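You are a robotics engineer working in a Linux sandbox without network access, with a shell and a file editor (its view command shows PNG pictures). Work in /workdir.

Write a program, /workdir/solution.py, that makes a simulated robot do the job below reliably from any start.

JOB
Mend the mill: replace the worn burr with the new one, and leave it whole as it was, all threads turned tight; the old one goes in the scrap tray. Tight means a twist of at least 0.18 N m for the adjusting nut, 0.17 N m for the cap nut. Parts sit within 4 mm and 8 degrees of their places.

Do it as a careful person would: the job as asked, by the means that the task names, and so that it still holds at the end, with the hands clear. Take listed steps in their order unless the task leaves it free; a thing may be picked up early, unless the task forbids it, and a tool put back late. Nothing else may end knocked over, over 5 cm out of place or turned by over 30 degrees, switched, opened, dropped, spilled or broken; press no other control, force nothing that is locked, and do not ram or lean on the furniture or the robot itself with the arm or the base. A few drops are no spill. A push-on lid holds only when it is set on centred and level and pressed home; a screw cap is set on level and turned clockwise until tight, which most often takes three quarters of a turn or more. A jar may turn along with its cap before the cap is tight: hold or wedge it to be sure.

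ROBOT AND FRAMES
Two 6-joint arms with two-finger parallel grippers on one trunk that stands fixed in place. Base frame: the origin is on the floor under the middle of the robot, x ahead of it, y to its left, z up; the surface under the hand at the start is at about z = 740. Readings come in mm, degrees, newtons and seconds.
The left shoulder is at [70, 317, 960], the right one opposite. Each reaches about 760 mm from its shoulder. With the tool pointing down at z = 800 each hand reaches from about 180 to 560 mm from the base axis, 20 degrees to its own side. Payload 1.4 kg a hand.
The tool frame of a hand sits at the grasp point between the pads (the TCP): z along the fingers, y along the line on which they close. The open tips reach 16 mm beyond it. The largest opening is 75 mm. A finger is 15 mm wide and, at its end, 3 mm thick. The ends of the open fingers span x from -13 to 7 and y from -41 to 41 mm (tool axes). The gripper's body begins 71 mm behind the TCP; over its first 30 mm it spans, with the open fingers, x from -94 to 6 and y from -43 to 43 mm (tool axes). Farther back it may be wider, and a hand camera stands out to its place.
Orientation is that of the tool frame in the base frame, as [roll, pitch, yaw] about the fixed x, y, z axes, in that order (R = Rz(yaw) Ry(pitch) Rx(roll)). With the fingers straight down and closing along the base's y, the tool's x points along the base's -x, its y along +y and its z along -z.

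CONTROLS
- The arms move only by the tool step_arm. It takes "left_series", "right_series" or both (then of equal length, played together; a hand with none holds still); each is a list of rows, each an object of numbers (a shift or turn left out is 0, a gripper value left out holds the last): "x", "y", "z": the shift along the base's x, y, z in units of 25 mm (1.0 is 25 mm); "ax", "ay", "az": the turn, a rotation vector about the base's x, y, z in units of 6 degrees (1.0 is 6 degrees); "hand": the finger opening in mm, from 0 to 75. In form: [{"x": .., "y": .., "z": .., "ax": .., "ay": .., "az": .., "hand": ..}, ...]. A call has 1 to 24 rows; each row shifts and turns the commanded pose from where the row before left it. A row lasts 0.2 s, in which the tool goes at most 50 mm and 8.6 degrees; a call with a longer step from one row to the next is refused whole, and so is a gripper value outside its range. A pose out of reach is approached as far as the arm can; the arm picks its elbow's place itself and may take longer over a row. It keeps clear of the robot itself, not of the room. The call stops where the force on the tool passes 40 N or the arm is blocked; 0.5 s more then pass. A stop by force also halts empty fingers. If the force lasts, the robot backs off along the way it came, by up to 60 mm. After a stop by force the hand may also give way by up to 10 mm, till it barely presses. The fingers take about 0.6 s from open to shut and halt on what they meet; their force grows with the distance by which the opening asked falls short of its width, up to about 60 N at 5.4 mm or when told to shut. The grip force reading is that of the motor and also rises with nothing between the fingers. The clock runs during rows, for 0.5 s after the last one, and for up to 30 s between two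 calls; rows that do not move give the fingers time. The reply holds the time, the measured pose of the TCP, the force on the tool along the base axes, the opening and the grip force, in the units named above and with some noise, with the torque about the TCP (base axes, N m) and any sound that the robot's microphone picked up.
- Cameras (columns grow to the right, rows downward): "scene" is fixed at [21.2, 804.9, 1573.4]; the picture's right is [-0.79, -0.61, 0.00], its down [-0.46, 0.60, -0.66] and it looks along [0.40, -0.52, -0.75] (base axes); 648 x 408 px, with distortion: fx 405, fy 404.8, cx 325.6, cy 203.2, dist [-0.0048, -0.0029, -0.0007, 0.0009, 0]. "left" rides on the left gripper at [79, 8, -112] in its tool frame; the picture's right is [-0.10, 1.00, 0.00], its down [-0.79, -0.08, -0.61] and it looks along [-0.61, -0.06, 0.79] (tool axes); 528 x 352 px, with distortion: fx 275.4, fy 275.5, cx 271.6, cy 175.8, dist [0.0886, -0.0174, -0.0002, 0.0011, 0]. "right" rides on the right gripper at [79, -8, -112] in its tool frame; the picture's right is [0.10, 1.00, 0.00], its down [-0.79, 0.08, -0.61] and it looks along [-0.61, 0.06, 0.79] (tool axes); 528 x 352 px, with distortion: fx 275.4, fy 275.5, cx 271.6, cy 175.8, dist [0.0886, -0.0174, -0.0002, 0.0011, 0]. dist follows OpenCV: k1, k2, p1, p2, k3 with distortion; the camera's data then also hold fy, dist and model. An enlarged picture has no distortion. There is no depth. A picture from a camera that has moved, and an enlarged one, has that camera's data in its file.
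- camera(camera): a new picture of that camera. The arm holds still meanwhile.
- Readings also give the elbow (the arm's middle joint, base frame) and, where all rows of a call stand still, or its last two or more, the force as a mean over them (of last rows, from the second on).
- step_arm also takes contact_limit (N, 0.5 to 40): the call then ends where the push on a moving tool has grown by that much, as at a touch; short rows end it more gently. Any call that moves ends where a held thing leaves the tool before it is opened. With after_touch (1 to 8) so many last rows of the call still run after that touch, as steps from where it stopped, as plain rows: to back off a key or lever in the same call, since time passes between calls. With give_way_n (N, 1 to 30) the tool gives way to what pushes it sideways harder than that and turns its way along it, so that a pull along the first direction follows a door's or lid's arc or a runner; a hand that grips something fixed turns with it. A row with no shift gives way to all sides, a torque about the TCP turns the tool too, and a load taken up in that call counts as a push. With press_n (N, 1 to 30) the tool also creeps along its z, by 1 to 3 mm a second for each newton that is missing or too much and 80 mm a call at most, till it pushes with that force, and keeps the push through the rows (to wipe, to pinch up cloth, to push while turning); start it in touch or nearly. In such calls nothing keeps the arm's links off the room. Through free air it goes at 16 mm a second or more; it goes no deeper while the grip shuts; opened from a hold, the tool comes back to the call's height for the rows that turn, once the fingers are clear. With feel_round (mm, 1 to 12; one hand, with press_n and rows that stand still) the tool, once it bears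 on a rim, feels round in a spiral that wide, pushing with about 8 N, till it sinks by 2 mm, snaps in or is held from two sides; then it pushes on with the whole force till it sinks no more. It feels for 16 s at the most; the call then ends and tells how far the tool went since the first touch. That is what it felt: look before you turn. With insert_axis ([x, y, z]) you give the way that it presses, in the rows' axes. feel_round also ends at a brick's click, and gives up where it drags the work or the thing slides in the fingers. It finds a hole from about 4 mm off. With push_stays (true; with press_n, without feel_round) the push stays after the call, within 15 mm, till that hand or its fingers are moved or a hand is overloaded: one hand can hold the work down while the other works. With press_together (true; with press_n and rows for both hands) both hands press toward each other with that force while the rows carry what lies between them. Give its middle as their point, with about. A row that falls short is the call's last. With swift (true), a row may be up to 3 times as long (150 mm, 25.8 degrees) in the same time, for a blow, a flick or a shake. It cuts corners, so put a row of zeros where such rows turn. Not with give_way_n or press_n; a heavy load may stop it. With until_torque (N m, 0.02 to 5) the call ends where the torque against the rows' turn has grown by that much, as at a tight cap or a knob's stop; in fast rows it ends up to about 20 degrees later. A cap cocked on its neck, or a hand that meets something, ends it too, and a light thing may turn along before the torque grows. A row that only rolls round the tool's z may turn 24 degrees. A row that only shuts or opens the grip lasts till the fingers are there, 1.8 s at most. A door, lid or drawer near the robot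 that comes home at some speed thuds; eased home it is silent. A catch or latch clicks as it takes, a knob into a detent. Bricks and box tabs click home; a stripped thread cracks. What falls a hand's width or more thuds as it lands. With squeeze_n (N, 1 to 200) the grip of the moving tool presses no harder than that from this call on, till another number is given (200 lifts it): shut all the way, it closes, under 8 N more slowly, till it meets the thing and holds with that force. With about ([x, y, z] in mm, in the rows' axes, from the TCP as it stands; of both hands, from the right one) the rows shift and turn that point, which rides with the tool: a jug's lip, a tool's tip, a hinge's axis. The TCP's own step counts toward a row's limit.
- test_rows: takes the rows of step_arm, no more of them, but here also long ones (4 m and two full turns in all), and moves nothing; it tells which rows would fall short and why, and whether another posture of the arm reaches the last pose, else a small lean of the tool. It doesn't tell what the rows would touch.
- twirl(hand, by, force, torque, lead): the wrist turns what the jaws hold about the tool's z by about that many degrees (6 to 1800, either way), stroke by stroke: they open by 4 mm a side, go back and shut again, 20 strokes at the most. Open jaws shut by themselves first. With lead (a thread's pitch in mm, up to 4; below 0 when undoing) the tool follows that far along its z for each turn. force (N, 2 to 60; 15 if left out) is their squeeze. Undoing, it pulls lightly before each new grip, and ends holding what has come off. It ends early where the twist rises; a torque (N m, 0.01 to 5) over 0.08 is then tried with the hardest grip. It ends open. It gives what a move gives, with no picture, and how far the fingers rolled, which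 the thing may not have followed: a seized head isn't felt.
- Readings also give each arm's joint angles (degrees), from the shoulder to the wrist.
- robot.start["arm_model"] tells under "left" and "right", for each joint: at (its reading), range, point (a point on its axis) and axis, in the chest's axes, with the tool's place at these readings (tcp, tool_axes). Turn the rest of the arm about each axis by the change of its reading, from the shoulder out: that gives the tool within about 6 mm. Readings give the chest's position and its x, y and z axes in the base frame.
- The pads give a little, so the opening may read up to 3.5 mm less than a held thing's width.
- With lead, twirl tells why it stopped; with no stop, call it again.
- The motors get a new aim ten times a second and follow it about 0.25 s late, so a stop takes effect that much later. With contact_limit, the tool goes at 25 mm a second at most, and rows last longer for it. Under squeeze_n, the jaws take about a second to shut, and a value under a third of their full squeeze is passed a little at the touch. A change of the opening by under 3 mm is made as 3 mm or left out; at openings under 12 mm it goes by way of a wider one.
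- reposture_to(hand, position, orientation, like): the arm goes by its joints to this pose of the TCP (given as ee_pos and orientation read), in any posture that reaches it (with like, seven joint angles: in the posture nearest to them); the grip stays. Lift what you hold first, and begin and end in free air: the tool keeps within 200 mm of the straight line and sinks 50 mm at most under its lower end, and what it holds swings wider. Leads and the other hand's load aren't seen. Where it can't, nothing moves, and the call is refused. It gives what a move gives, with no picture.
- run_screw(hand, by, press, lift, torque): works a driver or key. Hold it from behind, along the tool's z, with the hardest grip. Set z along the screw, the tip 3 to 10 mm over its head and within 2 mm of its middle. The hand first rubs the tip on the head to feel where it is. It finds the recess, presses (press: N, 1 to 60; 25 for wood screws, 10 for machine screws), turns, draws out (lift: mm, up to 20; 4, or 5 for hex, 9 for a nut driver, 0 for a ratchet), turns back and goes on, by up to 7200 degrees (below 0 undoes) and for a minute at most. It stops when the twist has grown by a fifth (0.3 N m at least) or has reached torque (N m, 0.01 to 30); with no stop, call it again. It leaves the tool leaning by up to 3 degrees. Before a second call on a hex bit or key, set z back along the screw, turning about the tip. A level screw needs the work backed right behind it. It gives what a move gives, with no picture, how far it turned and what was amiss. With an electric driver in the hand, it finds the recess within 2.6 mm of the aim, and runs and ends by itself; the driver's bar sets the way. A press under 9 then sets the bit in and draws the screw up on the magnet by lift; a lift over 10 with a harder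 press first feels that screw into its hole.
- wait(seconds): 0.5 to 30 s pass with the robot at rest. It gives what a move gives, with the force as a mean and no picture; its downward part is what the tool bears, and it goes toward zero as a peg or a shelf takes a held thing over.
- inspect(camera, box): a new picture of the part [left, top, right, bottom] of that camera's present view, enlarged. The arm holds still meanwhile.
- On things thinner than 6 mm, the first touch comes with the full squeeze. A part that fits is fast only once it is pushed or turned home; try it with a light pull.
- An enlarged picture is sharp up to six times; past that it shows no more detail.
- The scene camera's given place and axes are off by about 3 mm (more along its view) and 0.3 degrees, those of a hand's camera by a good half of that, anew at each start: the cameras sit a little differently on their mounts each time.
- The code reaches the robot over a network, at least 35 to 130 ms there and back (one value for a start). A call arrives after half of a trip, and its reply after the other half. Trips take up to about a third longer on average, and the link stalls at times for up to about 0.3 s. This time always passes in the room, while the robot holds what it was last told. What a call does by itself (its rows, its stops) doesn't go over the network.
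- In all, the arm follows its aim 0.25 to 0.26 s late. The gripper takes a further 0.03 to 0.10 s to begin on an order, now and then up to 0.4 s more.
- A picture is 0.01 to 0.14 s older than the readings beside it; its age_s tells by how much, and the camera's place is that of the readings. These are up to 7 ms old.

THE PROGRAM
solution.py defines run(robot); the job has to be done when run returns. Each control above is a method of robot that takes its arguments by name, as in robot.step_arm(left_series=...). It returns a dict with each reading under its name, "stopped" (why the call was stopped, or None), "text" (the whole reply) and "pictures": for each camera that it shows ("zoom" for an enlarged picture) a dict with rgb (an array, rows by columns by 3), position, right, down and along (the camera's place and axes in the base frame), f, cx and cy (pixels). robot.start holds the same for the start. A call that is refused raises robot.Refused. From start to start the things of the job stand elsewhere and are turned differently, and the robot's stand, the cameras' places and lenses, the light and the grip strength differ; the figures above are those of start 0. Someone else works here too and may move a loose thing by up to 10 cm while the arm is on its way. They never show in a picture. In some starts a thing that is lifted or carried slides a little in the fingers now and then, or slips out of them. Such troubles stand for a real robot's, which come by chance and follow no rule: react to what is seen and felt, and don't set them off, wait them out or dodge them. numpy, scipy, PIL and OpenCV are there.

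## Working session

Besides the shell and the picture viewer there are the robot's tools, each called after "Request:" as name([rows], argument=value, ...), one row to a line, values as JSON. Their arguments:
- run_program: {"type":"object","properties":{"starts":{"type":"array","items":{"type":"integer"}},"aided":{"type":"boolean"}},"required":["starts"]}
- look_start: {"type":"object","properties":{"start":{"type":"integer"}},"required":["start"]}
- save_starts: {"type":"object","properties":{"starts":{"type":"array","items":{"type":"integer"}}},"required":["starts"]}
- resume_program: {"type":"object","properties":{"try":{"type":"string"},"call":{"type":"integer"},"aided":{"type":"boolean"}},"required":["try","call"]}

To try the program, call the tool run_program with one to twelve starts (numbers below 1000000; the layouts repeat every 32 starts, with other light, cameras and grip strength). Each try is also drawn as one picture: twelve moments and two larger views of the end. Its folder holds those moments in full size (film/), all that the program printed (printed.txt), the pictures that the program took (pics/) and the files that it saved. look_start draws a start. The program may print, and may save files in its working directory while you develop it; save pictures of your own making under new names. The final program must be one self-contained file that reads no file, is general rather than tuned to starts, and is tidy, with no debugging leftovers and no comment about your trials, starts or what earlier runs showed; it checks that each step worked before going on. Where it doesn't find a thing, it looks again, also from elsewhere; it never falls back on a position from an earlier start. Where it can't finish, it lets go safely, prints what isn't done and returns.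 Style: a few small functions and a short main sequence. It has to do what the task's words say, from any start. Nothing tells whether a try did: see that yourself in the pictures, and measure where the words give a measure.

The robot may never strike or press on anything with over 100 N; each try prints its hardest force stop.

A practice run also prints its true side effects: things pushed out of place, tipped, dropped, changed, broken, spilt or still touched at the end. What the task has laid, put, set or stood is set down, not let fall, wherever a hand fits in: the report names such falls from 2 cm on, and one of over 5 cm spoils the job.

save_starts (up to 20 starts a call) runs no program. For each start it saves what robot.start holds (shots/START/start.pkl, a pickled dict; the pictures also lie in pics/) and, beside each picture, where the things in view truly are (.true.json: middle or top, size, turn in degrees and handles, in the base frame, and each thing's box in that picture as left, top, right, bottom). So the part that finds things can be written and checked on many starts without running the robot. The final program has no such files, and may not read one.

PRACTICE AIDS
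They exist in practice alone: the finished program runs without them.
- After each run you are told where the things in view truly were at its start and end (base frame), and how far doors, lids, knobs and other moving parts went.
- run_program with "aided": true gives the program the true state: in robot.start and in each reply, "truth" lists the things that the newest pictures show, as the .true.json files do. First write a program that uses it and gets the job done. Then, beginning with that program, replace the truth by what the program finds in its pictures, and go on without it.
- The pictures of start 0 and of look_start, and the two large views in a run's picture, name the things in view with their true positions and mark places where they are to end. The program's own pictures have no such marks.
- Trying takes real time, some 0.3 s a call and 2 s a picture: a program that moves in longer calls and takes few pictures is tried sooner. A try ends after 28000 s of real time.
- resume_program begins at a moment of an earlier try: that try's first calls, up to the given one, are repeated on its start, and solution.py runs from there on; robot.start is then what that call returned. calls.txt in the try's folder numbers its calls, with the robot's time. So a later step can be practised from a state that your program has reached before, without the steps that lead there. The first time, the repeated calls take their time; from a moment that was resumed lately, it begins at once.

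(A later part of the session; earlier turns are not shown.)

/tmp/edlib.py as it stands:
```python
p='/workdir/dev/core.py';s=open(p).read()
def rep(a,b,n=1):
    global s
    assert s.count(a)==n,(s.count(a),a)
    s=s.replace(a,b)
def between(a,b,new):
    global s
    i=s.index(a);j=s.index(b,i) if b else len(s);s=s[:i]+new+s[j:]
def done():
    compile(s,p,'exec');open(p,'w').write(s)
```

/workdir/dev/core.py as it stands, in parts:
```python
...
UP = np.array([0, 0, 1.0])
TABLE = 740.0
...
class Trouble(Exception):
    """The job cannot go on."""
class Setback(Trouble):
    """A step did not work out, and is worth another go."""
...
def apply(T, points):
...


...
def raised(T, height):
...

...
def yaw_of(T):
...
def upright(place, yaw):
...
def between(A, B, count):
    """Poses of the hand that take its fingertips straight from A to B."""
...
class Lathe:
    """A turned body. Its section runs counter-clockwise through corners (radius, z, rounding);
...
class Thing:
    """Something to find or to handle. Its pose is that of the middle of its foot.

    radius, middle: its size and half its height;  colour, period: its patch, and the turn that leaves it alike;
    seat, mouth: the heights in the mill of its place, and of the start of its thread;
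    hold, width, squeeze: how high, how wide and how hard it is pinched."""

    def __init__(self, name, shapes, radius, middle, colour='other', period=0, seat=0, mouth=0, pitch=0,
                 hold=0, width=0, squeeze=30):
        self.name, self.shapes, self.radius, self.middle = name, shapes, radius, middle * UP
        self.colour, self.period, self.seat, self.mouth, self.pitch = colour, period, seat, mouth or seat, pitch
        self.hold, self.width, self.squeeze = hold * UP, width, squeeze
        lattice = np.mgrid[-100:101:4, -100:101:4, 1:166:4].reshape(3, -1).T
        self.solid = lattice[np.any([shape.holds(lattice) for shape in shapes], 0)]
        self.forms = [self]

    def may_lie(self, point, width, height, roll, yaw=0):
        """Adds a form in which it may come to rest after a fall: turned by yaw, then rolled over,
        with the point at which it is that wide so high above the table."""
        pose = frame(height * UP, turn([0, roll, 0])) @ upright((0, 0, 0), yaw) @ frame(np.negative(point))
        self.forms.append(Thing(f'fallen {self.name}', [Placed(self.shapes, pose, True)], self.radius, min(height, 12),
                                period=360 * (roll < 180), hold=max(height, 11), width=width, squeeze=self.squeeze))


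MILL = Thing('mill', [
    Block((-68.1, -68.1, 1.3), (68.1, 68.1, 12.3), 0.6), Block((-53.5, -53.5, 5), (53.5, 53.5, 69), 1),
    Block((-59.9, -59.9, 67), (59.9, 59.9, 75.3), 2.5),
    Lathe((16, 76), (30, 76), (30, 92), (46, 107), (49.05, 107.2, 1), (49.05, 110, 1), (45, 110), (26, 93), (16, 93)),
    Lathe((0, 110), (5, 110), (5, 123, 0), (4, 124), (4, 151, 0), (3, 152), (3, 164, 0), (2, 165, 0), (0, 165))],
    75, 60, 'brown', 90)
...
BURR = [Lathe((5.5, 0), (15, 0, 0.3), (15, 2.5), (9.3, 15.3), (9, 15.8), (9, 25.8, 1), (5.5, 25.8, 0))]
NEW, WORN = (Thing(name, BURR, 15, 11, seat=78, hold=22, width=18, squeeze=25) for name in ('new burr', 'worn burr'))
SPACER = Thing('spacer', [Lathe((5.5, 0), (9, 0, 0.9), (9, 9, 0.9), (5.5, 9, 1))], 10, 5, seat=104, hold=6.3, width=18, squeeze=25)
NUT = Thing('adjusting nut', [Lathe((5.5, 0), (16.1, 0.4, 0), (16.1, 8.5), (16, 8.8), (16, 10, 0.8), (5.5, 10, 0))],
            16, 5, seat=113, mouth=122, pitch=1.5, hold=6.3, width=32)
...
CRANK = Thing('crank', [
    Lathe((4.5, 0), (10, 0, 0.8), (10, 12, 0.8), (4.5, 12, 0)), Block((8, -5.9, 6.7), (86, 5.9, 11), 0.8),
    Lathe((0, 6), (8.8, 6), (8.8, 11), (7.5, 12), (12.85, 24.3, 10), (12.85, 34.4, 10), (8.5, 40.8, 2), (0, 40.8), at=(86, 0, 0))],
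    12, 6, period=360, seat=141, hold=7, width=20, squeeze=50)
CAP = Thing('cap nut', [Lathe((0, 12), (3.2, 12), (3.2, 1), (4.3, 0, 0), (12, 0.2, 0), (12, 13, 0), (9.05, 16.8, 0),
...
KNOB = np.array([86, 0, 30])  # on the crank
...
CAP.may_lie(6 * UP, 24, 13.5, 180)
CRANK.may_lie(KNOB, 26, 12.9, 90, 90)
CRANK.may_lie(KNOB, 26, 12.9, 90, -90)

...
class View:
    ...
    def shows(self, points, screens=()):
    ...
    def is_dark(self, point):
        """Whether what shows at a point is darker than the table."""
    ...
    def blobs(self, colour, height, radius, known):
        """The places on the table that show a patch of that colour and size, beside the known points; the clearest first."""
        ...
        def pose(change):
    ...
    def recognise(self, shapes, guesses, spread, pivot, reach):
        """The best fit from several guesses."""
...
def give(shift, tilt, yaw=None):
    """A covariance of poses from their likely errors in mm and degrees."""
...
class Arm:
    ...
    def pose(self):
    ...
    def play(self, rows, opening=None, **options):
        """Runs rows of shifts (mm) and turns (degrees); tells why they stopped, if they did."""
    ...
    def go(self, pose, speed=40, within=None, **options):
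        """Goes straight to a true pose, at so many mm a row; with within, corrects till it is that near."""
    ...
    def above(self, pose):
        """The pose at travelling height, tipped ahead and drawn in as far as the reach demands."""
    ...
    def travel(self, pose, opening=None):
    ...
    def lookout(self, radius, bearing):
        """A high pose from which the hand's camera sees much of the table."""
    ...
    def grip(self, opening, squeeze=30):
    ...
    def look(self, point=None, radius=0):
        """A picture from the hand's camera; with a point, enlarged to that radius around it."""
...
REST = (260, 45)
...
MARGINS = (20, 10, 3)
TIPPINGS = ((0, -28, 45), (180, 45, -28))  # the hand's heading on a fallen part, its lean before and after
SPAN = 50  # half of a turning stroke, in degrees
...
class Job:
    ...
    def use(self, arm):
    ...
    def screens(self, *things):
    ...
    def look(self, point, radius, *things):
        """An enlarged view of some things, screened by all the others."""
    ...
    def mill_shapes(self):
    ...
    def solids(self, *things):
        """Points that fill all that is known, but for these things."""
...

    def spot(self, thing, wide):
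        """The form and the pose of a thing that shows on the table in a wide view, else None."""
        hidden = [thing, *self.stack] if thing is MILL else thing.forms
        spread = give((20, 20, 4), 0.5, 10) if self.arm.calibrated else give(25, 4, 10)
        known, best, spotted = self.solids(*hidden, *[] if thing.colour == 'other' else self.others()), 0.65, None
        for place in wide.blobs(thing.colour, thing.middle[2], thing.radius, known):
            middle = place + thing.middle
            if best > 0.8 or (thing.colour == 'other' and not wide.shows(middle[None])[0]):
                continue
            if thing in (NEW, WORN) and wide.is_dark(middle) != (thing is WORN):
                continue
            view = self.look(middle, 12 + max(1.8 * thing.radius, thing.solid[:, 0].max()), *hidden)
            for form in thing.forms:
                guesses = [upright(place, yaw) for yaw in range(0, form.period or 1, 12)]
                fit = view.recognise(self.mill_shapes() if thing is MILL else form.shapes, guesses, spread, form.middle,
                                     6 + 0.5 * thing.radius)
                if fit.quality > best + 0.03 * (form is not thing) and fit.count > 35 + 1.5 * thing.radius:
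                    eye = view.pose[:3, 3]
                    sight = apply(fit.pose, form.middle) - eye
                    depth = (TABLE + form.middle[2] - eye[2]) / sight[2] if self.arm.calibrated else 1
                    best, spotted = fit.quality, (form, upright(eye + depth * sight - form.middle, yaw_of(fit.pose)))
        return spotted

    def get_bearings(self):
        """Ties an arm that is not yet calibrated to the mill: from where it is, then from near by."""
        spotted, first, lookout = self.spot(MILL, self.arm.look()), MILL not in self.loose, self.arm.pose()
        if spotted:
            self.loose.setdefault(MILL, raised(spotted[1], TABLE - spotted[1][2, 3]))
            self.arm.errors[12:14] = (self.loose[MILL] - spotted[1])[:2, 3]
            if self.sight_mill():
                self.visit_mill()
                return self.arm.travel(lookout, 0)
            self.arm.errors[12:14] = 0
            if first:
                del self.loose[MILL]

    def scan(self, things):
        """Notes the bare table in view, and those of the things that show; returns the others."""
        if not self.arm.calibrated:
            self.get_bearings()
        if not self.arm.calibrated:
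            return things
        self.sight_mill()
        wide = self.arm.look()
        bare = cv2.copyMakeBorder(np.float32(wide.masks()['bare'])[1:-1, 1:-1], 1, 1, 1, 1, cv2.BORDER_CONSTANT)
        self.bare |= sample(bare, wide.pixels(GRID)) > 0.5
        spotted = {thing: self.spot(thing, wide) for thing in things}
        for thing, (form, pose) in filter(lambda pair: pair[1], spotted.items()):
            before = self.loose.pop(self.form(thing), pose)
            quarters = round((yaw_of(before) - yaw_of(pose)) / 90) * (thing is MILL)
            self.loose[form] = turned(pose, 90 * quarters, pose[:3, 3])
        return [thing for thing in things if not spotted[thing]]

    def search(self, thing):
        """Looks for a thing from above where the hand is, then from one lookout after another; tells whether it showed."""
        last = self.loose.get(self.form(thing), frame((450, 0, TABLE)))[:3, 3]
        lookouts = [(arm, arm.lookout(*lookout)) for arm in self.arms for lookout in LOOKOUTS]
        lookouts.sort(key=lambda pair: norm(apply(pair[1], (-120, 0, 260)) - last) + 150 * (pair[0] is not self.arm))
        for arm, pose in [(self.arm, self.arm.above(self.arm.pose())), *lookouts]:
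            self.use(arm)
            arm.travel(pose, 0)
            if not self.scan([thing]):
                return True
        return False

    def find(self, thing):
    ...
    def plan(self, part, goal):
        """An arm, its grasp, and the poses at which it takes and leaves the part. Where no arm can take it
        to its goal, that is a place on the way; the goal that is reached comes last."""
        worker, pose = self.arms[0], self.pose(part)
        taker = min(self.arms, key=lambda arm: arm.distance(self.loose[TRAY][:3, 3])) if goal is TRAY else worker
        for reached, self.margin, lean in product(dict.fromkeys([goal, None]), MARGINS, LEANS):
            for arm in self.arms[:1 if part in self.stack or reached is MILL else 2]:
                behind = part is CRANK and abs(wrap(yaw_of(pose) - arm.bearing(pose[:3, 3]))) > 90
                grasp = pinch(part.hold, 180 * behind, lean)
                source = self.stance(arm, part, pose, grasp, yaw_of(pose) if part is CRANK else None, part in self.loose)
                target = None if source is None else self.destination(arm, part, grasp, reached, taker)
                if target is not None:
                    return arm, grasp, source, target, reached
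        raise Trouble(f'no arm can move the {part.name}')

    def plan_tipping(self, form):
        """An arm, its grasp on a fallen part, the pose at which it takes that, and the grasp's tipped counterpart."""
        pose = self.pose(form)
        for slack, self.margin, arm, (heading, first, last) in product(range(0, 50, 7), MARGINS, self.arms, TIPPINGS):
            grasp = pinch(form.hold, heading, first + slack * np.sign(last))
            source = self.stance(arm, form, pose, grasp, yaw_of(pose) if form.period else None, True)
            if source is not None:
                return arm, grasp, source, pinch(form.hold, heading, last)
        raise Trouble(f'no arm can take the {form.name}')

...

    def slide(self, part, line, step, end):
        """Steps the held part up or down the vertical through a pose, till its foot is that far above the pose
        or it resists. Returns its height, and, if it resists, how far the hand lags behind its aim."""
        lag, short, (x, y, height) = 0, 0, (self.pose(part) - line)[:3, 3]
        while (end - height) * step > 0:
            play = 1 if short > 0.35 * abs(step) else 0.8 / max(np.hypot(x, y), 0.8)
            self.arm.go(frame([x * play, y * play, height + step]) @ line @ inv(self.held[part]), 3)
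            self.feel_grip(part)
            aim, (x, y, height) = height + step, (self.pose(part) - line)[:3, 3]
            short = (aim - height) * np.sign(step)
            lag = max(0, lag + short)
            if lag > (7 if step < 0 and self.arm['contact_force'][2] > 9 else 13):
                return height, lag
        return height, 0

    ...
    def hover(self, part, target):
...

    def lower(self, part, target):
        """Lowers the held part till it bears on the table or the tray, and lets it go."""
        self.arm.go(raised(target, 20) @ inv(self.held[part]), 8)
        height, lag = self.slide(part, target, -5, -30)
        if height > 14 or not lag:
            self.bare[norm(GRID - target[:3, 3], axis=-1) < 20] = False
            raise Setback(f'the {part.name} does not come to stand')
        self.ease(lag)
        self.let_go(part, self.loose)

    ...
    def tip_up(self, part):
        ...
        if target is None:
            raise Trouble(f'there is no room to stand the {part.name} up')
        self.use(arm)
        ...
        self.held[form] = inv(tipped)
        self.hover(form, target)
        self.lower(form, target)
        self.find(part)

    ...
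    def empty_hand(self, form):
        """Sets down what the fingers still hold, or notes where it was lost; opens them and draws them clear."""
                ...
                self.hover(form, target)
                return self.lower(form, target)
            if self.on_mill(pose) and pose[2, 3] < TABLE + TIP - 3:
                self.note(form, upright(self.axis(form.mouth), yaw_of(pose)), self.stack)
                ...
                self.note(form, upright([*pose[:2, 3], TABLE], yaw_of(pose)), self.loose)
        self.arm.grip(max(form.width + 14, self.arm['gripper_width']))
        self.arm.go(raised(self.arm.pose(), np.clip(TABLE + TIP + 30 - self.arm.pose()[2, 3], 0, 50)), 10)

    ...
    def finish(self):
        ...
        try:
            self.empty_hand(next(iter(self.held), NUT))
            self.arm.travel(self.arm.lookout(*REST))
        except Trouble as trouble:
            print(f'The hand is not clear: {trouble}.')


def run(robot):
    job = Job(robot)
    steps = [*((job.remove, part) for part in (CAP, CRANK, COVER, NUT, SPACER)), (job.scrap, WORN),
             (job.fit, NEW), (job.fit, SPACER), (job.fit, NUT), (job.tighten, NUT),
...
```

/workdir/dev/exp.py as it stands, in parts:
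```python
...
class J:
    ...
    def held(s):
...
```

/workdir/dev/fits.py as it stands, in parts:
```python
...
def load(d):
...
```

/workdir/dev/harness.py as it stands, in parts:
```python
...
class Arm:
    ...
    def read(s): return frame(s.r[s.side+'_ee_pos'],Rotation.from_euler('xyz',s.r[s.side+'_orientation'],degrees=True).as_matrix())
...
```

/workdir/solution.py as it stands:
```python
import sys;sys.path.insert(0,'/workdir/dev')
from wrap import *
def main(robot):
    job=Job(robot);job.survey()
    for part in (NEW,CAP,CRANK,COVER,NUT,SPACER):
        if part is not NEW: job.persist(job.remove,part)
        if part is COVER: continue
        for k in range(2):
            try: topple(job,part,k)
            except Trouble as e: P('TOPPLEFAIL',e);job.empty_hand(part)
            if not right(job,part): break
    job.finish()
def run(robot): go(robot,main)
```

```bash
cd /workdir; cp dev/core.py dev/core_033.py; cat > /tmp/e1.py <<'EOF'
exec(open('/tmp/edlib.py').read())
rep("""    radius, middle: its size and half its height;  colour, period: its patch, and the turn that leaves it alike;
""","""    radius, middle: its size and half its height;  period: the turn that leaves it alike;
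    colour, dark: its patch, and whether that is darker than the table (None if that depends on the light);
""")
rep("""colour='other', period=0, seat=0, mouth=0, pitch=0,
                 hold=0, width=0, squeeze=30):""","""colour='other', period=0, dark=None, seat=0, mouth=0, pitch=0,
                 hold=0, width=0, squeeze=30):""")
rep("""        self.colour, self.period, self.seat, self.mouth, self.pitch = colour, period, seat, mouth or seat, pitch
""","""        self.colour, self.period, self.dark = colour, period, dark
        self.seat, self.mouth, self.pitch = seat, mouth or seat, pitch
""")
rep("""NEW, WORN = (Thing(name, BURR, 15, 11, seat=78, hold=22, width=18, squeeze=25) for name in ('new burr', 'worn burr'))
SPACER = Thing('spacer', [Lathe((5.5, 0), (9, 0, 0.9), (9, 9, 0.9), (5.5, 9, 1))], 10, 5, seat=104, hold=6.3, width=18, squeeze=25)
""","""NEW = Thing('new burr', BURR, 15, 11, dark=False, seat=78, hold=22, width=18, squeeze=25)
WORN = Thing('worn burr', BURR, 15, 11, dark=True, seat=78, hold=22, width=18, squeeze=25)
SPACER = Thing('spacer', [Lathe((5.5, 0), (9, 0, 0.9), (9, 9, 0.9), (5.5, 9, 1))],
               10, 5, dark=True, seat=104, hold=6.3, width=18, squeeze=25)
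""")
rep("12, 6, period=360, seat=141","12, 6, period=360, dark=True, seat=141")
rep("CRANK.may_lie(KNOB, 26, 12.9, 90, 90)\nCRANK.may_lie(KNOB, 26, 12.9, 90, -90)","CRANK.may_lie(KNOB, 26, 12.9, 77, 90)\nCRANK.may_lie(KNOB, 26, 12.9, 77, -90)")
rep("((0, -28, 45), (180, 45, -28))","((0, -30, 42), (180, 42, -30))")
between("    def spot(self","    def get_bearings",'''    def spot(self, thing, wide, best=0.65):
        """The form and the pose of a thing that shows on the table in a wide view, with a fit better than best; else None."""
        hidden, small, spotted = [thing, *self.stack] if thing is MILL else thing.forms, thing.colour == 'other', None
        spread = give((20, 20, 4), 0.5, 10) if self.arm.calibrated else give(25, 4, 10)
        known = self.solids(*hidden) if small else np.empty((0, 3))
        for place in wide.blobs(thing.colour, thing.middle[2], thing.radius, known):
            middle = place + thing.middle
            if best > 0.82 or (small and not wide.shows(middle[None])[0]) or thing.dark == (not wide.is_dark(middle)):
                continue
            radius = 12 + max(1.8 * thing.radius, thing.solid[:, 0].max())
            view = self.look(middle, radius, *hidden)
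            if small:
                view.screens.clear()
            for form in thing.forms:
                guesses = [upright(place, yaw) for yaw in range(0, form.period or 1, 12)]
                fit = view.recognise(self.mill_shapes() if thing is MILL else form.shapes, guesses, spread, form.middle,
                                     6 + 0.5 * thing.radius)
                if fit.quality > best + 0.03 * (form is not thing) and fit.count > 35 + 1.5 * thing.radius:
                    eye = view.pose[:3, 3]
                    sight = apply(fit.pose, form.middle) - eye
                    depth = (TABLE + form.middle[2] - eye[2]) / sight[2] if self.arm.calibrated else 1
                    best, spotted = fit.quality, (form, upright(eye + depth * sight - form.middle, yaw_of(fit.pose)))
        return spotted

''')
rep("def scan(self, things):","def scan(self, things, least=0.65):")
rep("self.spot(thing, wide) for thing in things","self.spot(thing, wide, least) for thing in things")
rep('''        """Looks for a thing from above where the hand is, then from one lookout after another; tells whether it showed."""''',
'''        """Looks for a thing from above where the hand is, then from one lookout after another: first for a clear
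        sight of it, then for any. Tells whether it showed."""''')
rep("""        for arm, pose in [(self.arm, self.arm.above(self.arm.pose())), *lookouts]:
            self.use(arm)
            arm.travel(pose, 0)
            if not self.scan([thing]):""","""        for least, (arm, pose) in product((0.73, 0.6), [(self.arm, self.arm.above(self.arm.pose())), *lookouts]):
            self.use(arm)
            arm.travel(pose, 0)
            if not self.scan([thing], least):""")
rep("raise Trouble(f'no arm can move the {part.name}')","raise Setback(f'no arm can move the {part.name}')")
rep("raise Trouble(f'no arm can take the {form.name}')","raise Setback(f'no arm can take the {form.name}')")
rep("raise Trouble(f'there is no room to stand the {part.name} up')","raise Setback(f'there is no room to stand the {part.name} up')")
rep("""            if lag > (7 if step < 0 and self.arm['contact_force'][2] > 9 else 13):""","""            if lag > (7 if step < 0 and self.arm['contact_force'][2] > 9 else firmness):""")
rep("def slide(self, part, line, step, end):","def slide(self, part, line, step, end, firmness=13):")
rep('''    def lower(self, part, target):
        """Lowers the held part till it bears on the table or the tray, and lets it go."""
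        self.arm.go(raised(target, 20) @ inv(self.held[part]), 8)
        height, lag = self.slide(part, target, -5, -30)
        if height > 14 or not lag:''','''    def lower(self, part, target, leeway=14):
        """Lowers the held part till it bears on the table or the tray, at most so far above the target, and lets it go."""
        self.arm.go(raised(target, leeway + 6) @ inv(self.held[part]), 8)
        height, lag = self.slide(part, target, -5, -30, 10)
        if height > leeway or not lag:''')
rep("""        self.hover(form, target)
        self.lower(form, target)
        self.find(part)""","""        self.hover(form, target)
        self.lower(form, target, 32)
        self.find(part)""")
rep("return self.lower(form, target)\n","return self.lower(form, target, 32)\n")
rep('''        try:
            self.empty_hand(next(iter(self.held), NUT))
            self.arm.travel(self.arm.lookout(*REST))
        except Trouble as trouble:
            print(f'The hand is not clear: {trouble}.')
''','''        try:
            self.empty_hand(next(iter(self.held), NUT))
            self.arm.travel(self.arm.lookout(*REST))
        except Trouble as trouble:
            print(f'Letting go where the hand is: {trouble}.')
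            self.arm.play([np.r_[-12 * UP, 0, 0, 0]] * 24 * len(self.held), contact_limit=10)
            self.arm.grip(75)
            self.arm.play([np.r_[20 * UP, 0, 0, 0]] * 4)
''')
done()
EOF
python3 /tmp/e1.py; cat > dev/mk.sh <<'EOF'
#!/bin/bash
# builds the self-contained solution from the draft
grep -v -E "^\s+self\.(last|maha) = " /workdir/dev/core.py > /workdir/solution.py; python3 -m pyflakes /workdir/solution.py 2>/dev/null; python3 -c "import ast;ast.parse(open('/workdir/solution.py').read())"; wc -l /workdir/solution.py
EOF
cat > dev/dv.sh <<'EOF'
#!/bin/bash
printf "import sys;sys.path.insert(0,'/workdir/dev')\nfrom wrap import *\ndef run(robot): go(robot)\n" > /workdir/solution.py
EOF
chmod +x dev/mk.sh dev/dv.sh; dev/mk.sh; python3 -c "
import sys;sys.path.insert(0,'dev');import core,numpy as np
for f in core.CRANK.forms: print(f.name,f.solid.min(0),f.solid.max(0))"
```

```text
1283 /workdir/solution.py
crank [ -8 -12   1] [96 12 37]
fallen crank [-28 -92   1] [ 8 12 25]
fallen crank [-28 -12   1] [ 8 92 25]
```

```bash
cd /workdir; cat > /tmp/e2.py <<'EOF'
exec(open('/tmp/edlib.py').read())
rep('''    def lower(self, part, target, leeway=14):
        """Lowers the held part till it bears on the table or the tray, at most so far above the target, and lets it go."""
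        self.arm.go(raised(target, leeway + 6) @ inv(self.held[part]), 8)
        height, lag = self.slide(part, target, -5, -30, 10)
''','''    def lower(self, part, target, askew=False):
        """Lowers the held part till it bears on the table or the tray, and lets it go. Held askew, it may bear early."""
        leeway, firmness = (32, 10) if askew else (14, 13)
        self.arm.go(raised(target, leeway + 6) @ inv(self.held[part]), 8)
        height, lag = self.slide(part, target, -5, -30, firmness)
''')
rep("self.lower(form, target, 32)","self.lower(form, target, askew=True)",2)
done()
EOF
python3 /tmp/e2.py; dev/mk.sh
```

```text
1284 /workdir/solution.py
```

Request:
run_program(starts=[32,48,34,36])

```text
start 32: the program ran to its end; ended at 1928 s after 1357 calls; force stops 0; side effects: none; picture: runs/034_start32/film.png
truly, at the start (base frame, mm): coffee mill middle [532.0, 335.0, 822.0], turned -116.0 degrees; grounds drawer middle [518.0, 341.0, 772.0], turned -116.0 degrees; burr middle [497.0, 75.0, 753.0], turned -159.0 degrees; copper hopper cover middle [532.0, 335.0, 865.0], turned -116.0 degrees; crank handle middle [513.0, 294.0, 901.0], turned -116.0 degrees; cap nut middle [532.0, 335.0, 903.0], turned -116.0 degrees; scrap top [540.0, -60.0, 744.0], turned -90.0 degrees; scrap tray middle [540.0, -60.0, 751.0], turned -90.0 degrees
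truly, at the end (base frame, mm): coffee mill middle [532.0, 334.0, 822.0], turned -116.0 degrees; grounds drawer middle [518.0, 341.0, 772.0], turned -116.0 degrees; copper hopper cover middle [532.0, 334.0, 865.0], turned -115.0 degrees; crank handle middle [513.0, 294.0, 901.0], turned -116.0 degrees; cap nut middle [532.0, 334.0, 903.0], turned 85.0 degrees; worn burr middle [540.0, -60.0, 757.0], turned -157.0 degrees; scrap top [540.0, -60.0, 744.0], turned -90.0 degrees

start 48: the program ran to its end; ended at 1815 s after 1262 calls; force stops 0; side effects: none; picture: runs/034_start48/film.png
truly, at the start (base frame, mm): coffee mill middle [399.0, 109.0, 822.0], turned -148.0 degrees; grounds drawer middle [390.0, 123.0, 772.0], turned -148.0 degrees; burr middle [221.0, 36.0, 753.0], turned -25.0 degrees; copper hopper cover middle [399.0, 109.0, 865.0], turned -148.0 degrees; crank handle middle [361.0, 86.0, 901.0], turned -148.0 degrees; cap nut middle [399.0, 109.0, 903.0], turned -148.0 degrees; scrap top [440.0, -110.0, 744.0], turned -90.0 degrees; scrap tray middle [440.0, -110.0, 751.0], turned -90.0 degrees; leaflet middle [694.0, 295.0, 873.0], turned -96.0 degrees
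truly, at the end (base frame, mm): coffee mill middle [399.0, 109.0, 822.0], turned -149.0 degrees; grounds drawer middle [390.0, 123.0, 772.0], turned -148.0 degrees; copper hopper cover middle [399.0, 110.0, 865.0], turned -149.0 degrees; crank handle middle [361.0, 87.0, 901.0], turned -150.0 degrees; cap nut middle [399.0, 109.0, 903.0], turned 55.0 degrees; worn burr middle [443.0, -110.0, 757.0], turned -167.0 degrees; scrap top [440.0, -110.0, 744.0], turned -90.0 degrees

start 34: the program ran to its end; ended at 1816 s after 1306 calls; force stops 0; side effects: none; picture: runs/034_start34/film.png
truly, at the start (base frame, mm): coffee mill middle [497.0, 345.0, 822.0], turned -89.0 degrees; grounds drawer middle [481.0, 345.0, 772.0], turned -89.0 degrees; burr middle [398.0, 133.0, 753.0], turned -102.0 degrees; copper hopper cover middle [497.0, 345.0, 865.0], turned -89.0 degrees; crank handle middle [497.0, 301.0, 901.0], turned -89.0 degrees; cap nut middle [497.0, 345.0, 903.0], turned -89.0 degrees; scrap top [555.0, 97.0, 744.0], turned -70.0 degrees
truly, at the end (base frame, mm): coffee mill middle [497.0, 346.0, 822.0], turned -89.0 degrees; grounds drawer middle [481.0, 345.0, 772.0], turned -89.0 degrees; copper hopper cover middle [497.0, 346.0, 865.0], turned -91.0 degrees; crank handle middle [497.0, 301.0, 901.0], turned -91.0 degrees; cap nut middle [497.0, 346.0, 903.0], turned 104.0 degrees; worn burr middle [553.0, 98.0, 757.0], turned -118.0 degrees; scrap top [555.0, 97.0, 744.0], turned -70.0 degrees; scrap tray middle [555.0, 97.0, 751.0], turned -70.0 degrees; leaflet middle [776.0, 238.0, 873.0], turned -87.0 degrees
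Another go: the crank is not where it should be.
Letting go where the hand is: 75.1 is not a number from 0 to 75.

start 36: the program ran to its end; ended at 1821 s after 1277 calls; force stops 0; side effects: none; picture: runs/034_start36/film.png
truly, at the start (base frame, mm): coffee mill middle [496.0, 192.0, 822.0], turned -80.0 degrees; grounds drawer middle [481.0, 189.0, 772.0], turned -80.0 degrees; burr middle [515.0, 19.0, 753.0], turned -91.0 degrees; copper hopper cover middle [496.0, 192.0, 865.0], turned -80.0 degrees; crank handle middle [504.0, 149.0, 901.0], turned -80.0 degrees; cap nut middle [496.0, 192.0, 903.0], turned -80.0 degrees; scrap top [491.0, -97.0, 744.0], turned -30.0 degrees; scrap tray middle [491.0, -97.0, 751.0], turned -30.0 degrees
truly, at the end (base frame, mm): coffee mill middle [496.0, 192.0, 822.0], turned -80.0 degrees; grounds drawer middle [481.0, 189.0, 772.0], turned -80.0 degrees; copper hopper cover middle [497.0, 192.0, 865.0], turned -80.0 degrees; crank handle middle [505.0, 149.0, 901.0], turned -80.0 degrees; cap nut middle [496.0, 192.0, 903.0], turned 106.0 degrees; worn burr middle [486.0, -89.0, 757.0], turned -135.0 degrees; scrap top [491.0, -97.0, 744.0], turned -30.0 degrees
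```

```bash
cd /workdir; grep TRUTH runs/032_start22/log.txt | tail -12; python3 - <<'EOF'
import json,glob
f=sorted(glob.glob('/workdir/shots/22/pics/*scene*.true.json'))[0]
for t in (json.load(open(f)) if isinstance(json.load(open(f)),list) else json.load(open(f)).get('things')): print(t)
EOF
ls runs/034_start34 runs/034_start34/film
```

```text
#1266 t1777   TRUTH crank -73.0 0 cap z [893.0, 912.0] mill -53.0
#1291 t1800    TRUTH crank -73.0 0 cap z [893.0, 913.0] mill -53.0
#1309 t1819    TRUTH crank -55.0 0 cap z [893.0, 913.0] mill -53.0
#1360 t1871   TRUTH crank -55.0 0 cap z [893.0, 912.0] mill -53.0
{'name': 'coffee mill', 'centre': [451.0, 75.0, 822.0], 'size': [136.0, 136.0, 165.0], 'yaw': -52.0, 'tilt': 0, 'foot_top_z': [740.0, 905.0], 'box': [321, 249, 396, 309]}
{'name': 'burr', 'centre': [594.0, -1.0, 753.0], 'size': [30.0, 30.0, 26.0], 'yaw': -152.0, 'tilt': 0, 'foot_top_z': [740.0, 766.0], 'box': [309, 267, 322, 280]}
{'name': 'copper hopper cover', 'centre': [451.0, 75.0, 865.0], 'size': [98.0, 98.0, 31.0], 'yaw': -52.0, 'tilt': 0, 'foot_top_z': [850.0, 881.0], 'box': [345, 233, 380, 253]}
{'name': 'crank handle', 'centre': [478.0, 39.0, 901.0], 'size': [109.0, 26.0, 41.0], 'yaw': -53.0, 'tilt': 0, 'foot_top_z': [881.0, 922.0], 'box': [343, 206, 362, 234]}
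{'name': 'cap nut', 'centre': [451.0, 75.0, 903.0], 'size': [24.0, 24.0, 20.0], 'yaw': -52.0, 'tilt': 0, 'foot_top_z': [893.0, 912.0], 'box': [352, 219, 363, 229]}
{'name': 'scrap', 'top': [494.0, -174.0, 744.0], 'size': [124.0, 94.0], 'yaw': 165.0}
{'name': 'scrap tray', 'centre': [494.0, -174.0, 751.0], 'size': [130.0, 100.0, 22.0], 'yaw': 165.0, 'tilt': 0, 'foot_top_z': [740.0, 762.0], 'box': [373, 251, 411, 273]}
runs/034_start34:
calls.txt
film
film.png
pics
printed.txt
solution.py

runs/034_start34/film:
00_0s.png
01_48s.png
02_104s.png
03_170s.png
04_266s.png
05_406s.png
06_624s.png
07_771s.png
08_949s.png
09_1171s.png
10_1516s.png
11_1816s.png
```

View /workdir/runs/034_start34/film.png

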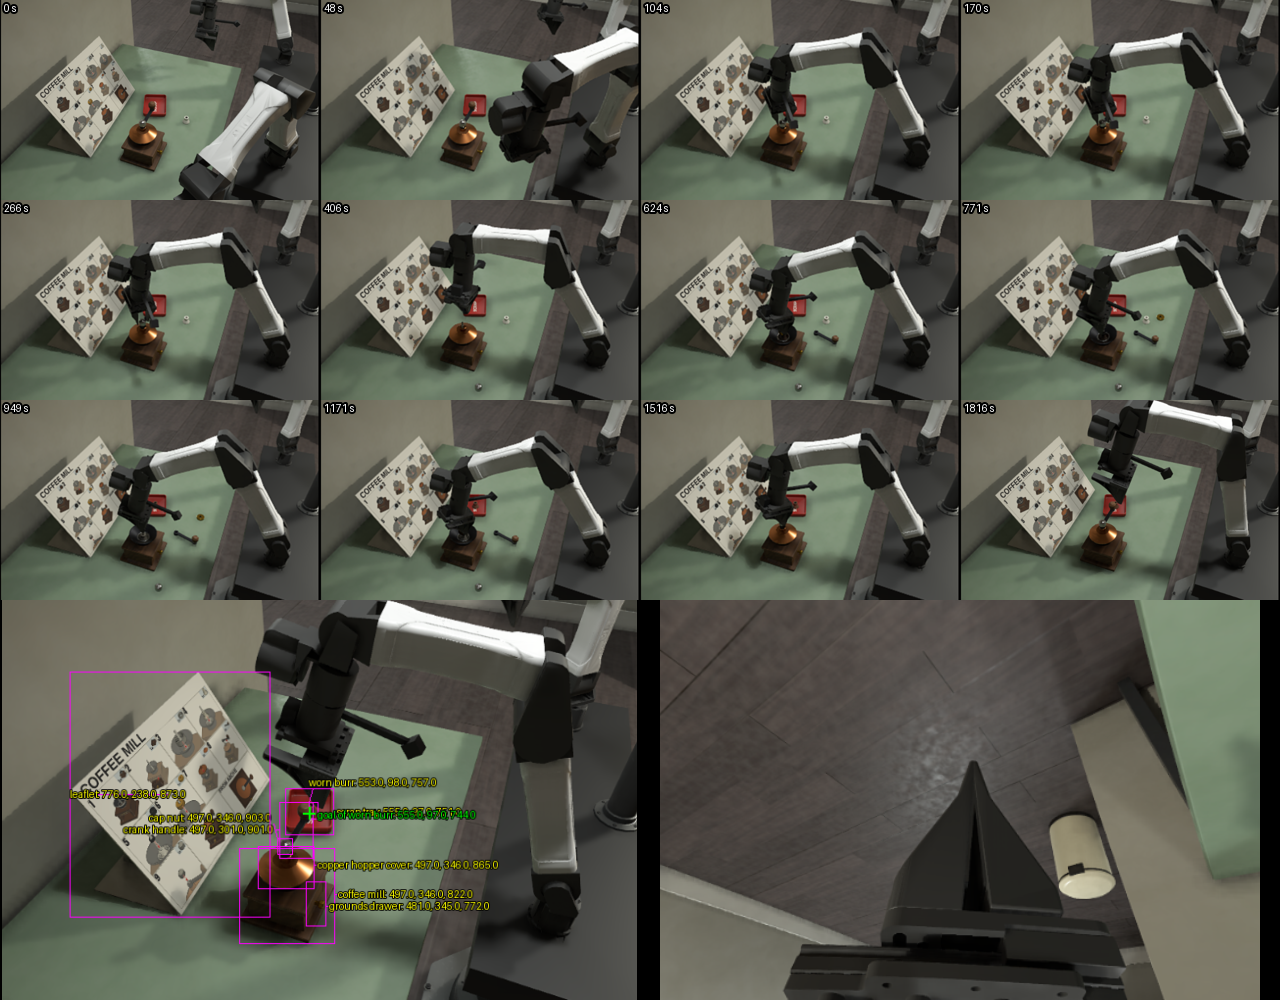

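```bash
cd /workdir; cat > /tmp/e3.py <<'EOF'
exec(open('/tmp/edlib.py').read())
rep("self.arm.grip(max(form.width + 14, self.arm['gripper_width']))","self.arm.grip(np.clip(self.arm['gripper_width'], form.width + 14, 75))")
done()
EOF
python3 /tmp/e3.py; dev/dv.sh
```

```text
(no output)
```

Request:
run_program(starts=[65,69,70,71,72,74,77,79,82,83,85,87], aided=true)

```text
start 65: the program ran to its end; ended at 1833 s after 1336 calls; force stops 0; side effects: none; picture: runs/035_start65/film.png
truly, at the start (base frame, mm): coffee mill middle [492.0, 304.0, 822.0], turned -60.0 degrees; grounds drawer middle [479.0, 296.0, 772.0], turned -60.0 degrees; burr middle [580.0, 158.0, 753.0], turned -161.0 degrees; copper hopper cover middle [492.0, 304.0, 865.0], turned -60.0 degrees; crank handle middle [515.0, 265.0, 901.0], turned -60.0 degrees; cap nut middle [492.0, 304.0, 903.0], turned -60.0 degrees; scrap top [497.0, -36.0, 744.0], turned 100.0 degrees; scrap tray middle [497.0, -36.0, 751.0], turned 100.0 degrees
truly, at the end (base frame, mm): coffee mill middle [493.0, 304.0, 822.0], turned -60.0 degrees; grounds drawer middle [479.0, 296.0, 772.0], turned -60.0 degrees; copper hopper cover middle [493.0, 304.0, 865.0], turned -67.0 degrees; crank handle middle [515.0, 265.0, 901.0], turned -61.0 degrees; cap nut middle [493.0, 304.0, 903.0], turned -65.0 degrees; worn burr middle [497.0, -34.0, 757.0], turned -98.0 degrees; scrap top [498.0, -37.0, 744.0], turned 100.0 degrees

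start 69: the program ran to its end; ended at 2739 s after 2210 calls; force stops 0; side effects: none; picture: runs/035_start69/film.png
truly, at the start (base frame, mm): coffee mill middle [515.0, 297.0, 822.0], turned -160.0 degrees; grounds drawer middle [509.0, 312.0, 772.0], turned -160.0 degrees; burr middle [571.0, 128.0, 753.0], turned -144.0 degrees; copper hopper cover middle [515.0, 297.0, 865.0], turned -160.0 degrees; crank handle middle [473.0, 282.0, 901.0], turned -160.0 degrees; cap nut middle [515.0, 297.0, 903.0], turned -160.0 degrees; scrap top [452.0, -3.0, 744.0], turned -132.0 degrees; scrap tray middle [452.0, -3.0, 751.0], turned -132.0 degrees
truly, at the end (base frame, mm): coffee mill middle [512.0, 298.0, 822.0], turned -159.0 degrees; grounds drawer middle [507.0, 313.0, 772.0], turned -159.0 degrees; grinding ring middle [512.0, 297.0, 824.0], turned -160.0 degrees; burr middle [512.0, 298.0, 831.0], turned -127.0 degrees; spacer sleeve middle [512.0, 298.0, 848.0], turned -130.0 degrees; copper hopper cover middle [513.0, 298.0, 865.0], turned -163.0 degrees; crank handle middle [471.0, 283.0, 901.0], turned -161.0 degrees; adjusting nut middle [512.0, 298.0, 858.0], turned -48.0 degrees; cap nut middle [512.0, 298.0, 903.0], turned -62.0 degrees; worn burr middle [453.0, -1.0, 757.0], turned 162.0 degrees; scrap top [452.0, -3.0, 744.0], turned -132.0 degrees
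Another go: the adjusting nut does not go on the shaft.
Another go: the adjusting nut does not go on the shaft.
Another go: stopped in row 7 (left hand): the held thing left the tool; the commanded pose is now the measured one.
Another go: the adjusting nut is not where it should be.
Another go: the adjusting nut does not go on the shaft.
Another go: the adjusting nut does not go on the shaft.
Another go: the adjusting nut does not go on the shaft.

start 70: the program ran to its end; ended at 1925 s after 1318 calls; force stops 0; side effects: none; picture: runs/035_start70/film.png
truly, at the start (base frame, mm): coffee mill middle [413.0, 55.0, 822.0], turned -107.0 degrees; grounds drawer middle [397.0, 60.0, 772.0], turned -107.0 degrees; burr middle [539.0, 143.0, 753.0], turned 55.0 degrees; copper hopper cover middle [413.0, 55.0, 865.0], turned -107.0 degrees; crank handle middle [400.0, 13.0, 901.0], turned -107.0 degrees; cap nut middle [413.0, 55.0, 903.0], turned -107.0 degrees; scrap top [528.0, -135.0, 744.0], turned -81.0 degrees; scrap tray middle [528.0, -135.0, 751.0], turned -81.0 degrees
truly, at the end (base frame, mm): coffee mill middle [413.0, 55.0, 822.0], turned -108.0 degrees; grounds drawer middle [398.0, 60.0, 772.0], turned -108.0 degrees; copper hopper cover middle [413.0, 55.0, 865.0], turned -107.0 degrees; crank handle middle [400.0, 13.0, 901.0], turned -108.0 degrees; cap nut middle [413.0, 55.0, 903.0], turned 0.0 degrees; worn burr middle [532.0, -140.0, 757.0], turned -162.0 degrees; scrap top [528.0, -135.0, 744.0], turned -81.0 degrees

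start 71: the program ran to its end; ended at 2084 s after 1473 calls; force stops 0; side effects: none; picture: runs/035_start71/film.png
truly, at the start (base frame, mm): coffee mill middle [369.0, 86.0, 822.0], turned -86.0 degrees; grounds drawer middle [353.0, 85.0, 772.0], turned -86.0 degrees; burr middle [519.0, 156.0, 753.0], turned 35.0 degrees; copper hopper cover middle [369.0, 86.0, 865.0], turned -86.0 degrees; crank handle middle [373.0, 41.0, 901.0], turned -86.0 degrees; cap nut middle [369.0, 86.0, 903.0], turned -86.0 degrees; scrap top [489.0, -146.0, 744.0], turned -90.0 degrees; scrap tray middle [489.0, -146.0, 751.0], turned -90.0 degrees; leaflet middle [723.0, 64.0, 873.0], turned -104.0 degrees
truly, at the end (base frame, mm): coffee mill middle [369.0, 86.0, 822.0], turned -86.0 degrees; grounds drawer middle [354.0, 85.0, 772.0], turned -86.0 degrees; copper hopper cover middle [369.0, 85.0, 865.0], turned -83.0 degrees; crank handle middle [371.0, 41.0, 901.0], turned -88.0 degrees; adjusting nut middle [369.0, 86.0, 858.0], turned 11.0 degrees; cap nut middle [369.0, 86.0, 903.0], turned 113.0 degrees; worn burr middle [484.0, -141.0, 757.0], turned -116.0 degrees; scrap top [489.0, -146.0, 744.0], turned -91.0 degrees
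Another go: the worn burr is not where it should be.
Another go: the worn burr is not where it should be.
Another go: the worn burr is not where it should be.

start 72: the program ran to its end; ended at 1937 s after 1417 calls; force stops 0; side effects: none; picture: runs/035_start72/film.png
truly, at the start (base frame, mm): coffee mill middle [418.0, 47.0, 822.0], turned -84.0 degrees; grounds drawer middle [402.0, 46.0, 772.0], turned -84.0 degrees; burr middle [455.0, -77.0, 753.0], turned -49.0 degrees; copper hopper cover middle [418.0, 48.0, 865.0], turned -84.0 degrees; crank handle middle [423.0, 3.0, 901.0], turned -84.0 degrees; cap nut middle [418.0, 47.0, 903.0], turned -84.0 degrees; scrap top [490.0, -210.0, 744.0], turned -90.0 degrees; scrap tray middle [490.0, -210.0, 751.0], turned -90.0 degrees; leaflet middle [716.0, 95.0, 873.0], turned -100.0 degrees
truly, at the end (base frame, mm): coffee mill middle [418.0, 48.0, 822.0], turned -84.0 degrees; grounds drawer middle [402.0, 46.0, 772.0], turned -84.0 degrees; grinding ring middle [418.0, 48.0, 824.0], turned -84.0 degrees; burr middle [418.0, 48.0, 831.0], turned -61.0 degrees; copper hopper cover middle [418.0, 48.0, 865.0], turned -83.0 degrees; crank handle middle [422.0, 3.0, 901.0], turned -85.0 degrees; cap nut middle [418.0, 48.0, 903.0], turned 11.0 degrees; worn burr middle [489.0, -215.0, 757.0], turned -172.0 degrees; scrap top [490.0, -210.0, 744.0], turned -90.0 degrees
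Another go: stopped in row 3 (left hand): the held thing left the tool; the commanded pose is now the measured one.

start 74: the program ran to its end; ended at 1689 s after 1168 calls; force stops 0; side effects: none; picture: runs/035_start74/film.png
truly, at the start (base frame, mm): coffee mill middle [363.0, 167.0, 822.0], turned -71.0 degrees; grounds drawer middle [348.0, 162.0, 772.0], turned -71.0 degrees; burr middle [486.0, 218.0, 753.0], turned 178.0 degrees; copper hopper cover middle [363.0, 167.0, 865.0], turned -71.0 degrees; crank handle middle [378.0, 125.0, 901.0], turned -71.0 degrees; cap nut middle [363.0, 167.0, 903.0], turned -71.0 degrees; leaflet middle [684.0, 150.0, 873.0], turned -92.0 degrees; scrap tray middle [361.0, 1.0, 751.0], turned 2.0 degrees
truly, at the end (base frame, mm): coffee mill middle [363.0, 167.0, 822.0], turned -71.0 degrees; grounds drawer middle [348.0, 162.0, 772.0], turned -71.0 degrees; copper hopper cover middle [363.0, 168.0, 865.0], turned -65.0 degrees; crank handle middle [377.0, 125.0, 901.0], turned -72.0 degrees; cap nut middle [363.0, 167.0, 903.0], turned 131.0 degrees; worn burr middle [359.0, 8.0, 757.0], turned -89.0 degrees; scrap top [361.0, 1.0, 744.0], turned 2.0 degrees
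Another go: the cover is not where it should be.

start 77: the program ran to its end; ended at 1872 s after 1333 calls; force stops 0; side effects: none; picture: runs/035_start77/film.png
truly, at the start (base frame, mm): coffee mill middle [490.0, 133.0, 822.0], turned -91.0 degrees; grounds drawer middle [474.0, 134.0, 772.0], turned -91.0 degrees; burr middle [324.0, -46.0, 753.0], turned -56.0 degrees; copper hopper cover middle [490.0, 133.0, 865.0], turned -91.0 degrees; crank handle middle [489.0, 89.0, 901.0], turned -91.0 degrees; cap nut middle [490.0, 133.0, 903.0], turned -91.0 degrees; scrap top [490.0, -260.0, 744.0], turned -90.0 degrees; scrap tray middle [490.0, -260.0, 751.0], turned -90.0 degrees; leaflet middle [695.0, -87.0, 873.0], turned -89.0 degrees
truly, at the end (base frame, mm): coffee mill middle [490.0, 133.0, 822.0], turned -91.0 degrees; grounds drawer middle [474.0, 133.0, 772.0], turned -91.0 degrees; grinding ring middle [490.0, 134.0, 824.0], turned -91.0 degrees; burr middle [490.0, 134.0, 831.0], turned -16.0 degrees; spacer sleeve middle [490.0, 134.0, 848.0], turned -107.0 degrees; copper hopper cover middle [489.0, 133.0, 865.0], turned -93.0 degrees; crank handle middle [489.0, 89.0, 901.0], turned -92.0 degrees; adjusting nut middle [490.0, 133.0, 858.0], turned -86.0 degrees; cap nut middle [490.0, 133.0, 903.0], turned 4.0 degrees; worn burr middle [498.0, -252.0, 757.0], turned 179.0 degrees; scrap top [490.0, -260.0, 744.0], turned -90.0 degrees; scrap tray middle [490.0, -260.0, 751.0], turned -90.0 degrees
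Another go: the new burr is not where it should be.

start 79: the program ran to its end; ended at 1764 s after 1266 calls; force stops 0; side effects: none; picture: runs/035_start79/film.png
truly, at the start (base frame, mm): coffee mill middle [349.0, 124.0, 822.0], turned -91.0 degrees; grounds drawer middle [333.0, 125.0, 772.0], turned -91.0 degrees; burr middle [525.0, -97.0, 753.0], turned 147.0 degrees; copper hopper cover middle [349.0, 124.0, 865.0], turned -91.0 degrees; crank handle middle [348.0, 80.0, 901.0], turned -91.0 degrees; cap nut middle [349.0, 124.0, 903.0], turned -91.0 degrees; scrap top [272.0, -134.0, 744.0], turned 83.0 degrees; scrap tray middle [272.0, -134.0, 751.0], turned 83.0 degrees; leaflet middle [703.0, 73.0, 873.0], turned -88.0 degrees
truly, at the end (base frame, mm): coffee mill middle [349.0, 124.0, 822.0], turned -91.0 degrees; grounds drawer middle [334.0, 125.0, 772.0], turned -91.0 degrees; copper hopper cover middle [350.0, 125.0, 865.0], turned -66.0 degrees; crank handle middle [347.0, 80.0, 901.0], turned -93.0 degrees; cap nut middle [349.0, 124.0, 903.0], turned -95.0 degrees; worn burr middle [273.0, -127.0, 757.0], turned -123.0 degrees; scrap top [272.0, -134.0, 744.0], turned 83.0 degrees; scrap tray middle [272.0, -134.0, 751.0], turned 83.0 degrees

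start 82: the program ran to its end; ended at 1654 s after 1169 calls; force stops 0; side effects: none; picture: runs/035_start82/film.png
truly, at the start (base frame, mm): coffee mill middle [359.0, 217.0, 822.0], turned -105.0 degrees; grounds drawer middle [344.0, 221.0, 772.0], turned -105.0 degrees; burr middle [524.0, 118.0, 753.0], turned 64.0 degrees; copper hopper cover middle [359.0, 217.0, 865.0], turned -105.0 degrees; crank handle middle [348.0, 174.0, 901.0], turned -105.0 degrees; cap nut middle [359.0, 217.0, 903.0], turned -105.0 degrees; scrap top [494.0, 3.0, 744.0], turned 72.0 degrees; leaflet middle [687.0, 137.0, 873.0], turned -91.0 degrees; scrap tray middle [494.0, 3.0, 751.0], turned 72.0 degrees
truly, at the end (base frame, mm): coffee mill middle [359.0, 217.0, 822.0], turned -105.0 degrees; grounds drawer middle [343.0, 221.0, 772.0], turned -105.0 degrees; copper hopper cover middle [359.0, 217.0, 865.0], turned -106.0 degrees; crank handle middle [348.0, 174.0, 901.0], turned -106.0 degrees; cap nut middle [359.0, 217.0, 903.0], turned -107.0 degrees; worn burr middle [492.0, 0.0, 757.0], turned -124.0 degrees; scrap top [494.0, 3.0, 744.0], turned 71.0 degrees

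start 83: the program ran to its end; ended at 1831 s after 1302 calls; force stops 0; side effects: none; picture: runs/035_start83/film.png
truly, at the start (base frame, mm): coffee mill middle [464.0, 142.0, 822.0], turned -62.0 degrees; grounds drawer middle [450.0, 134.0, 772.0], turned -62.0 degrees; burr middle [314.0, 214.0, 753.0], turned 62.0 degrees; copper hopper cover middle [464.0, 142.0, 865.0], turned -62.0 degrees; crank handle middle [485.0, 102.0, 901.0], turned -62.0 degrees; cap nut middle [464.0, 142.0, 903.0], turned -62.0 degrees; scrap top [382.0, -78.0, 744.0], turned 178.0 degrees; scrap tray middle [382.0, -78.0, 751.0], turned 178.0 degrees; leaflet middle [693.0, 108.0, 873.0], turned -88.0 degrees
truly, at the end (base frame, mm): coffee mill middle [464.0, 142.0, 822.0], turned -62.0 degrees; grounds drawer middle [450.0, 135.0, 772.0], turned -62.0 degrees; copper hopper cover middle [464.0, 142.0, 865.0], turned -63.0 degrees; crank handle middle [485.0, 103.0, 901.0], turned -63.0 degrees; cap nut middle [464.0, 142.0, 903.0], turned 34.0 degrees; worn burr middle [388.0, -79.0, 757.0], turned -91.0 degrees; scrap top [382.0, -78.0, 744.0], turned 178.0 degrees

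start 85: the program ran to its end; ended at 1855 s after 1339 calls; force stops 0; side effects: none; picture: runs/035_start85/film.png
truly, at the start (base frame, mm): coffee mill middle [420.0, 212.0, 822.0], turned -98.0 degrees; grounds drawer middle [404.0, 214.0, 772.0], turned -98.0 degrees; burr middle [489.0, 54.0, 753.0], turned -160.0 degrees; copper hopper cover middle [420.0, 212.0, 865.0], turned -98.0 degrees; crank handle middle [414.0, 168.0, 901.0], turned -98.0 degrees; cap nut middle [420.0, 212.0, 903.0], turned -98.0 degrees; scrap top [460.0, -170.0, 744.0], turned -95.0 degrees; scrap tray middle [460.0, -170.0, 751.0], turned -95.0 degrees; leaflet middle [693.0, 112.0, 873.0], turned -80.0 degrees
truly, at the end (base frame, mm): coffee mill middle [420.0, 212.0, 822.0], turned -98.0 degrees; grounds drawer middle [404.0, 214.0, 772.0], turned -98.0 degrees; burr middle [420.0, 212.0, 831.0], turned -171.0 degrees; copper hopper cover middle [421.0, 211.0, 865.0], turned -97.0 degrees; crank handle middle [412.0, 168.0, 901.0], turned -101.0 degrees; cap nut middle [420.0, 212.0, 903.0], turned 1.0 degrees; worn burr middle [462.0, -167.0, 757.0], turned -168.0 degrees; scrap top [460.0, -170.0, 744.0], turned -95.0 degrees
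Another go: the new burr is not where it should be.

start 87: the program ran to its end; ended at 2039 s after 1434 calls; force stops 0; side effects: none; picture: runs/035_start87/film.png
truly, at the start (base frame, mm): coffee mill middle [469.0, 211.0, 822.0], turned -173.0 degrees; grounds drawer middle [467.0, 227.0, 772.0], turned -173.0 degrees; burr middle [561.0, 58.0, 753.0], turned 17.0 degrees; copper hopper cover middle [469.0, 211.0, 865.0], turned -173.0 degrees; crank handle middle [425.0, 206.0, 901.0], turned -173.0 degrees; cap nut middle [469.0, 211.0, 903.0], turned -173.0 degrees; scrap top [540.0, -110.0, 744.0], turned -90.0 degrees; scrap tray middle [540.0, -110.0, 751.0], turned -90.0 degrees; leaflet middle [788.0, 105.0, 873.0], turned -79.0 degrees
truly, at the end (base frame, mm): coffee mill middle [469.0, 211.0, 822.0], turned -173.0 degrees; grounds drawer middle [467.0, 227.0, 772.0], turned -173.0 degrees; grinding ring middle [469.0, 212.0, 824.0], turned -173.0 degrees; spacer sleeve middle [469.0, 212.0, 848.0], turned -176.0 degrees; copper hopper cover middle [469.0, 212.0, 865.0], turned -114.0 degrees; crank handle middle [425.0, 207.0, 901.0], turned -174.0 degrees; adjusting nut middle [469.0, 211.0, 858.0], turned -58.0 degrees; cap nut middle [469.0, 211.0, 903.0], turned -71.0 degrees; worn burr middle [541.0, -117.0, 757.0], turned 99.0 degrees; scrap top [541.0, -109.0, 744.0], turned -90.0 degrees
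Another go: stopped in row 6 (left hand): the held thing left the tool; the commanded pose is now the measured one.
```

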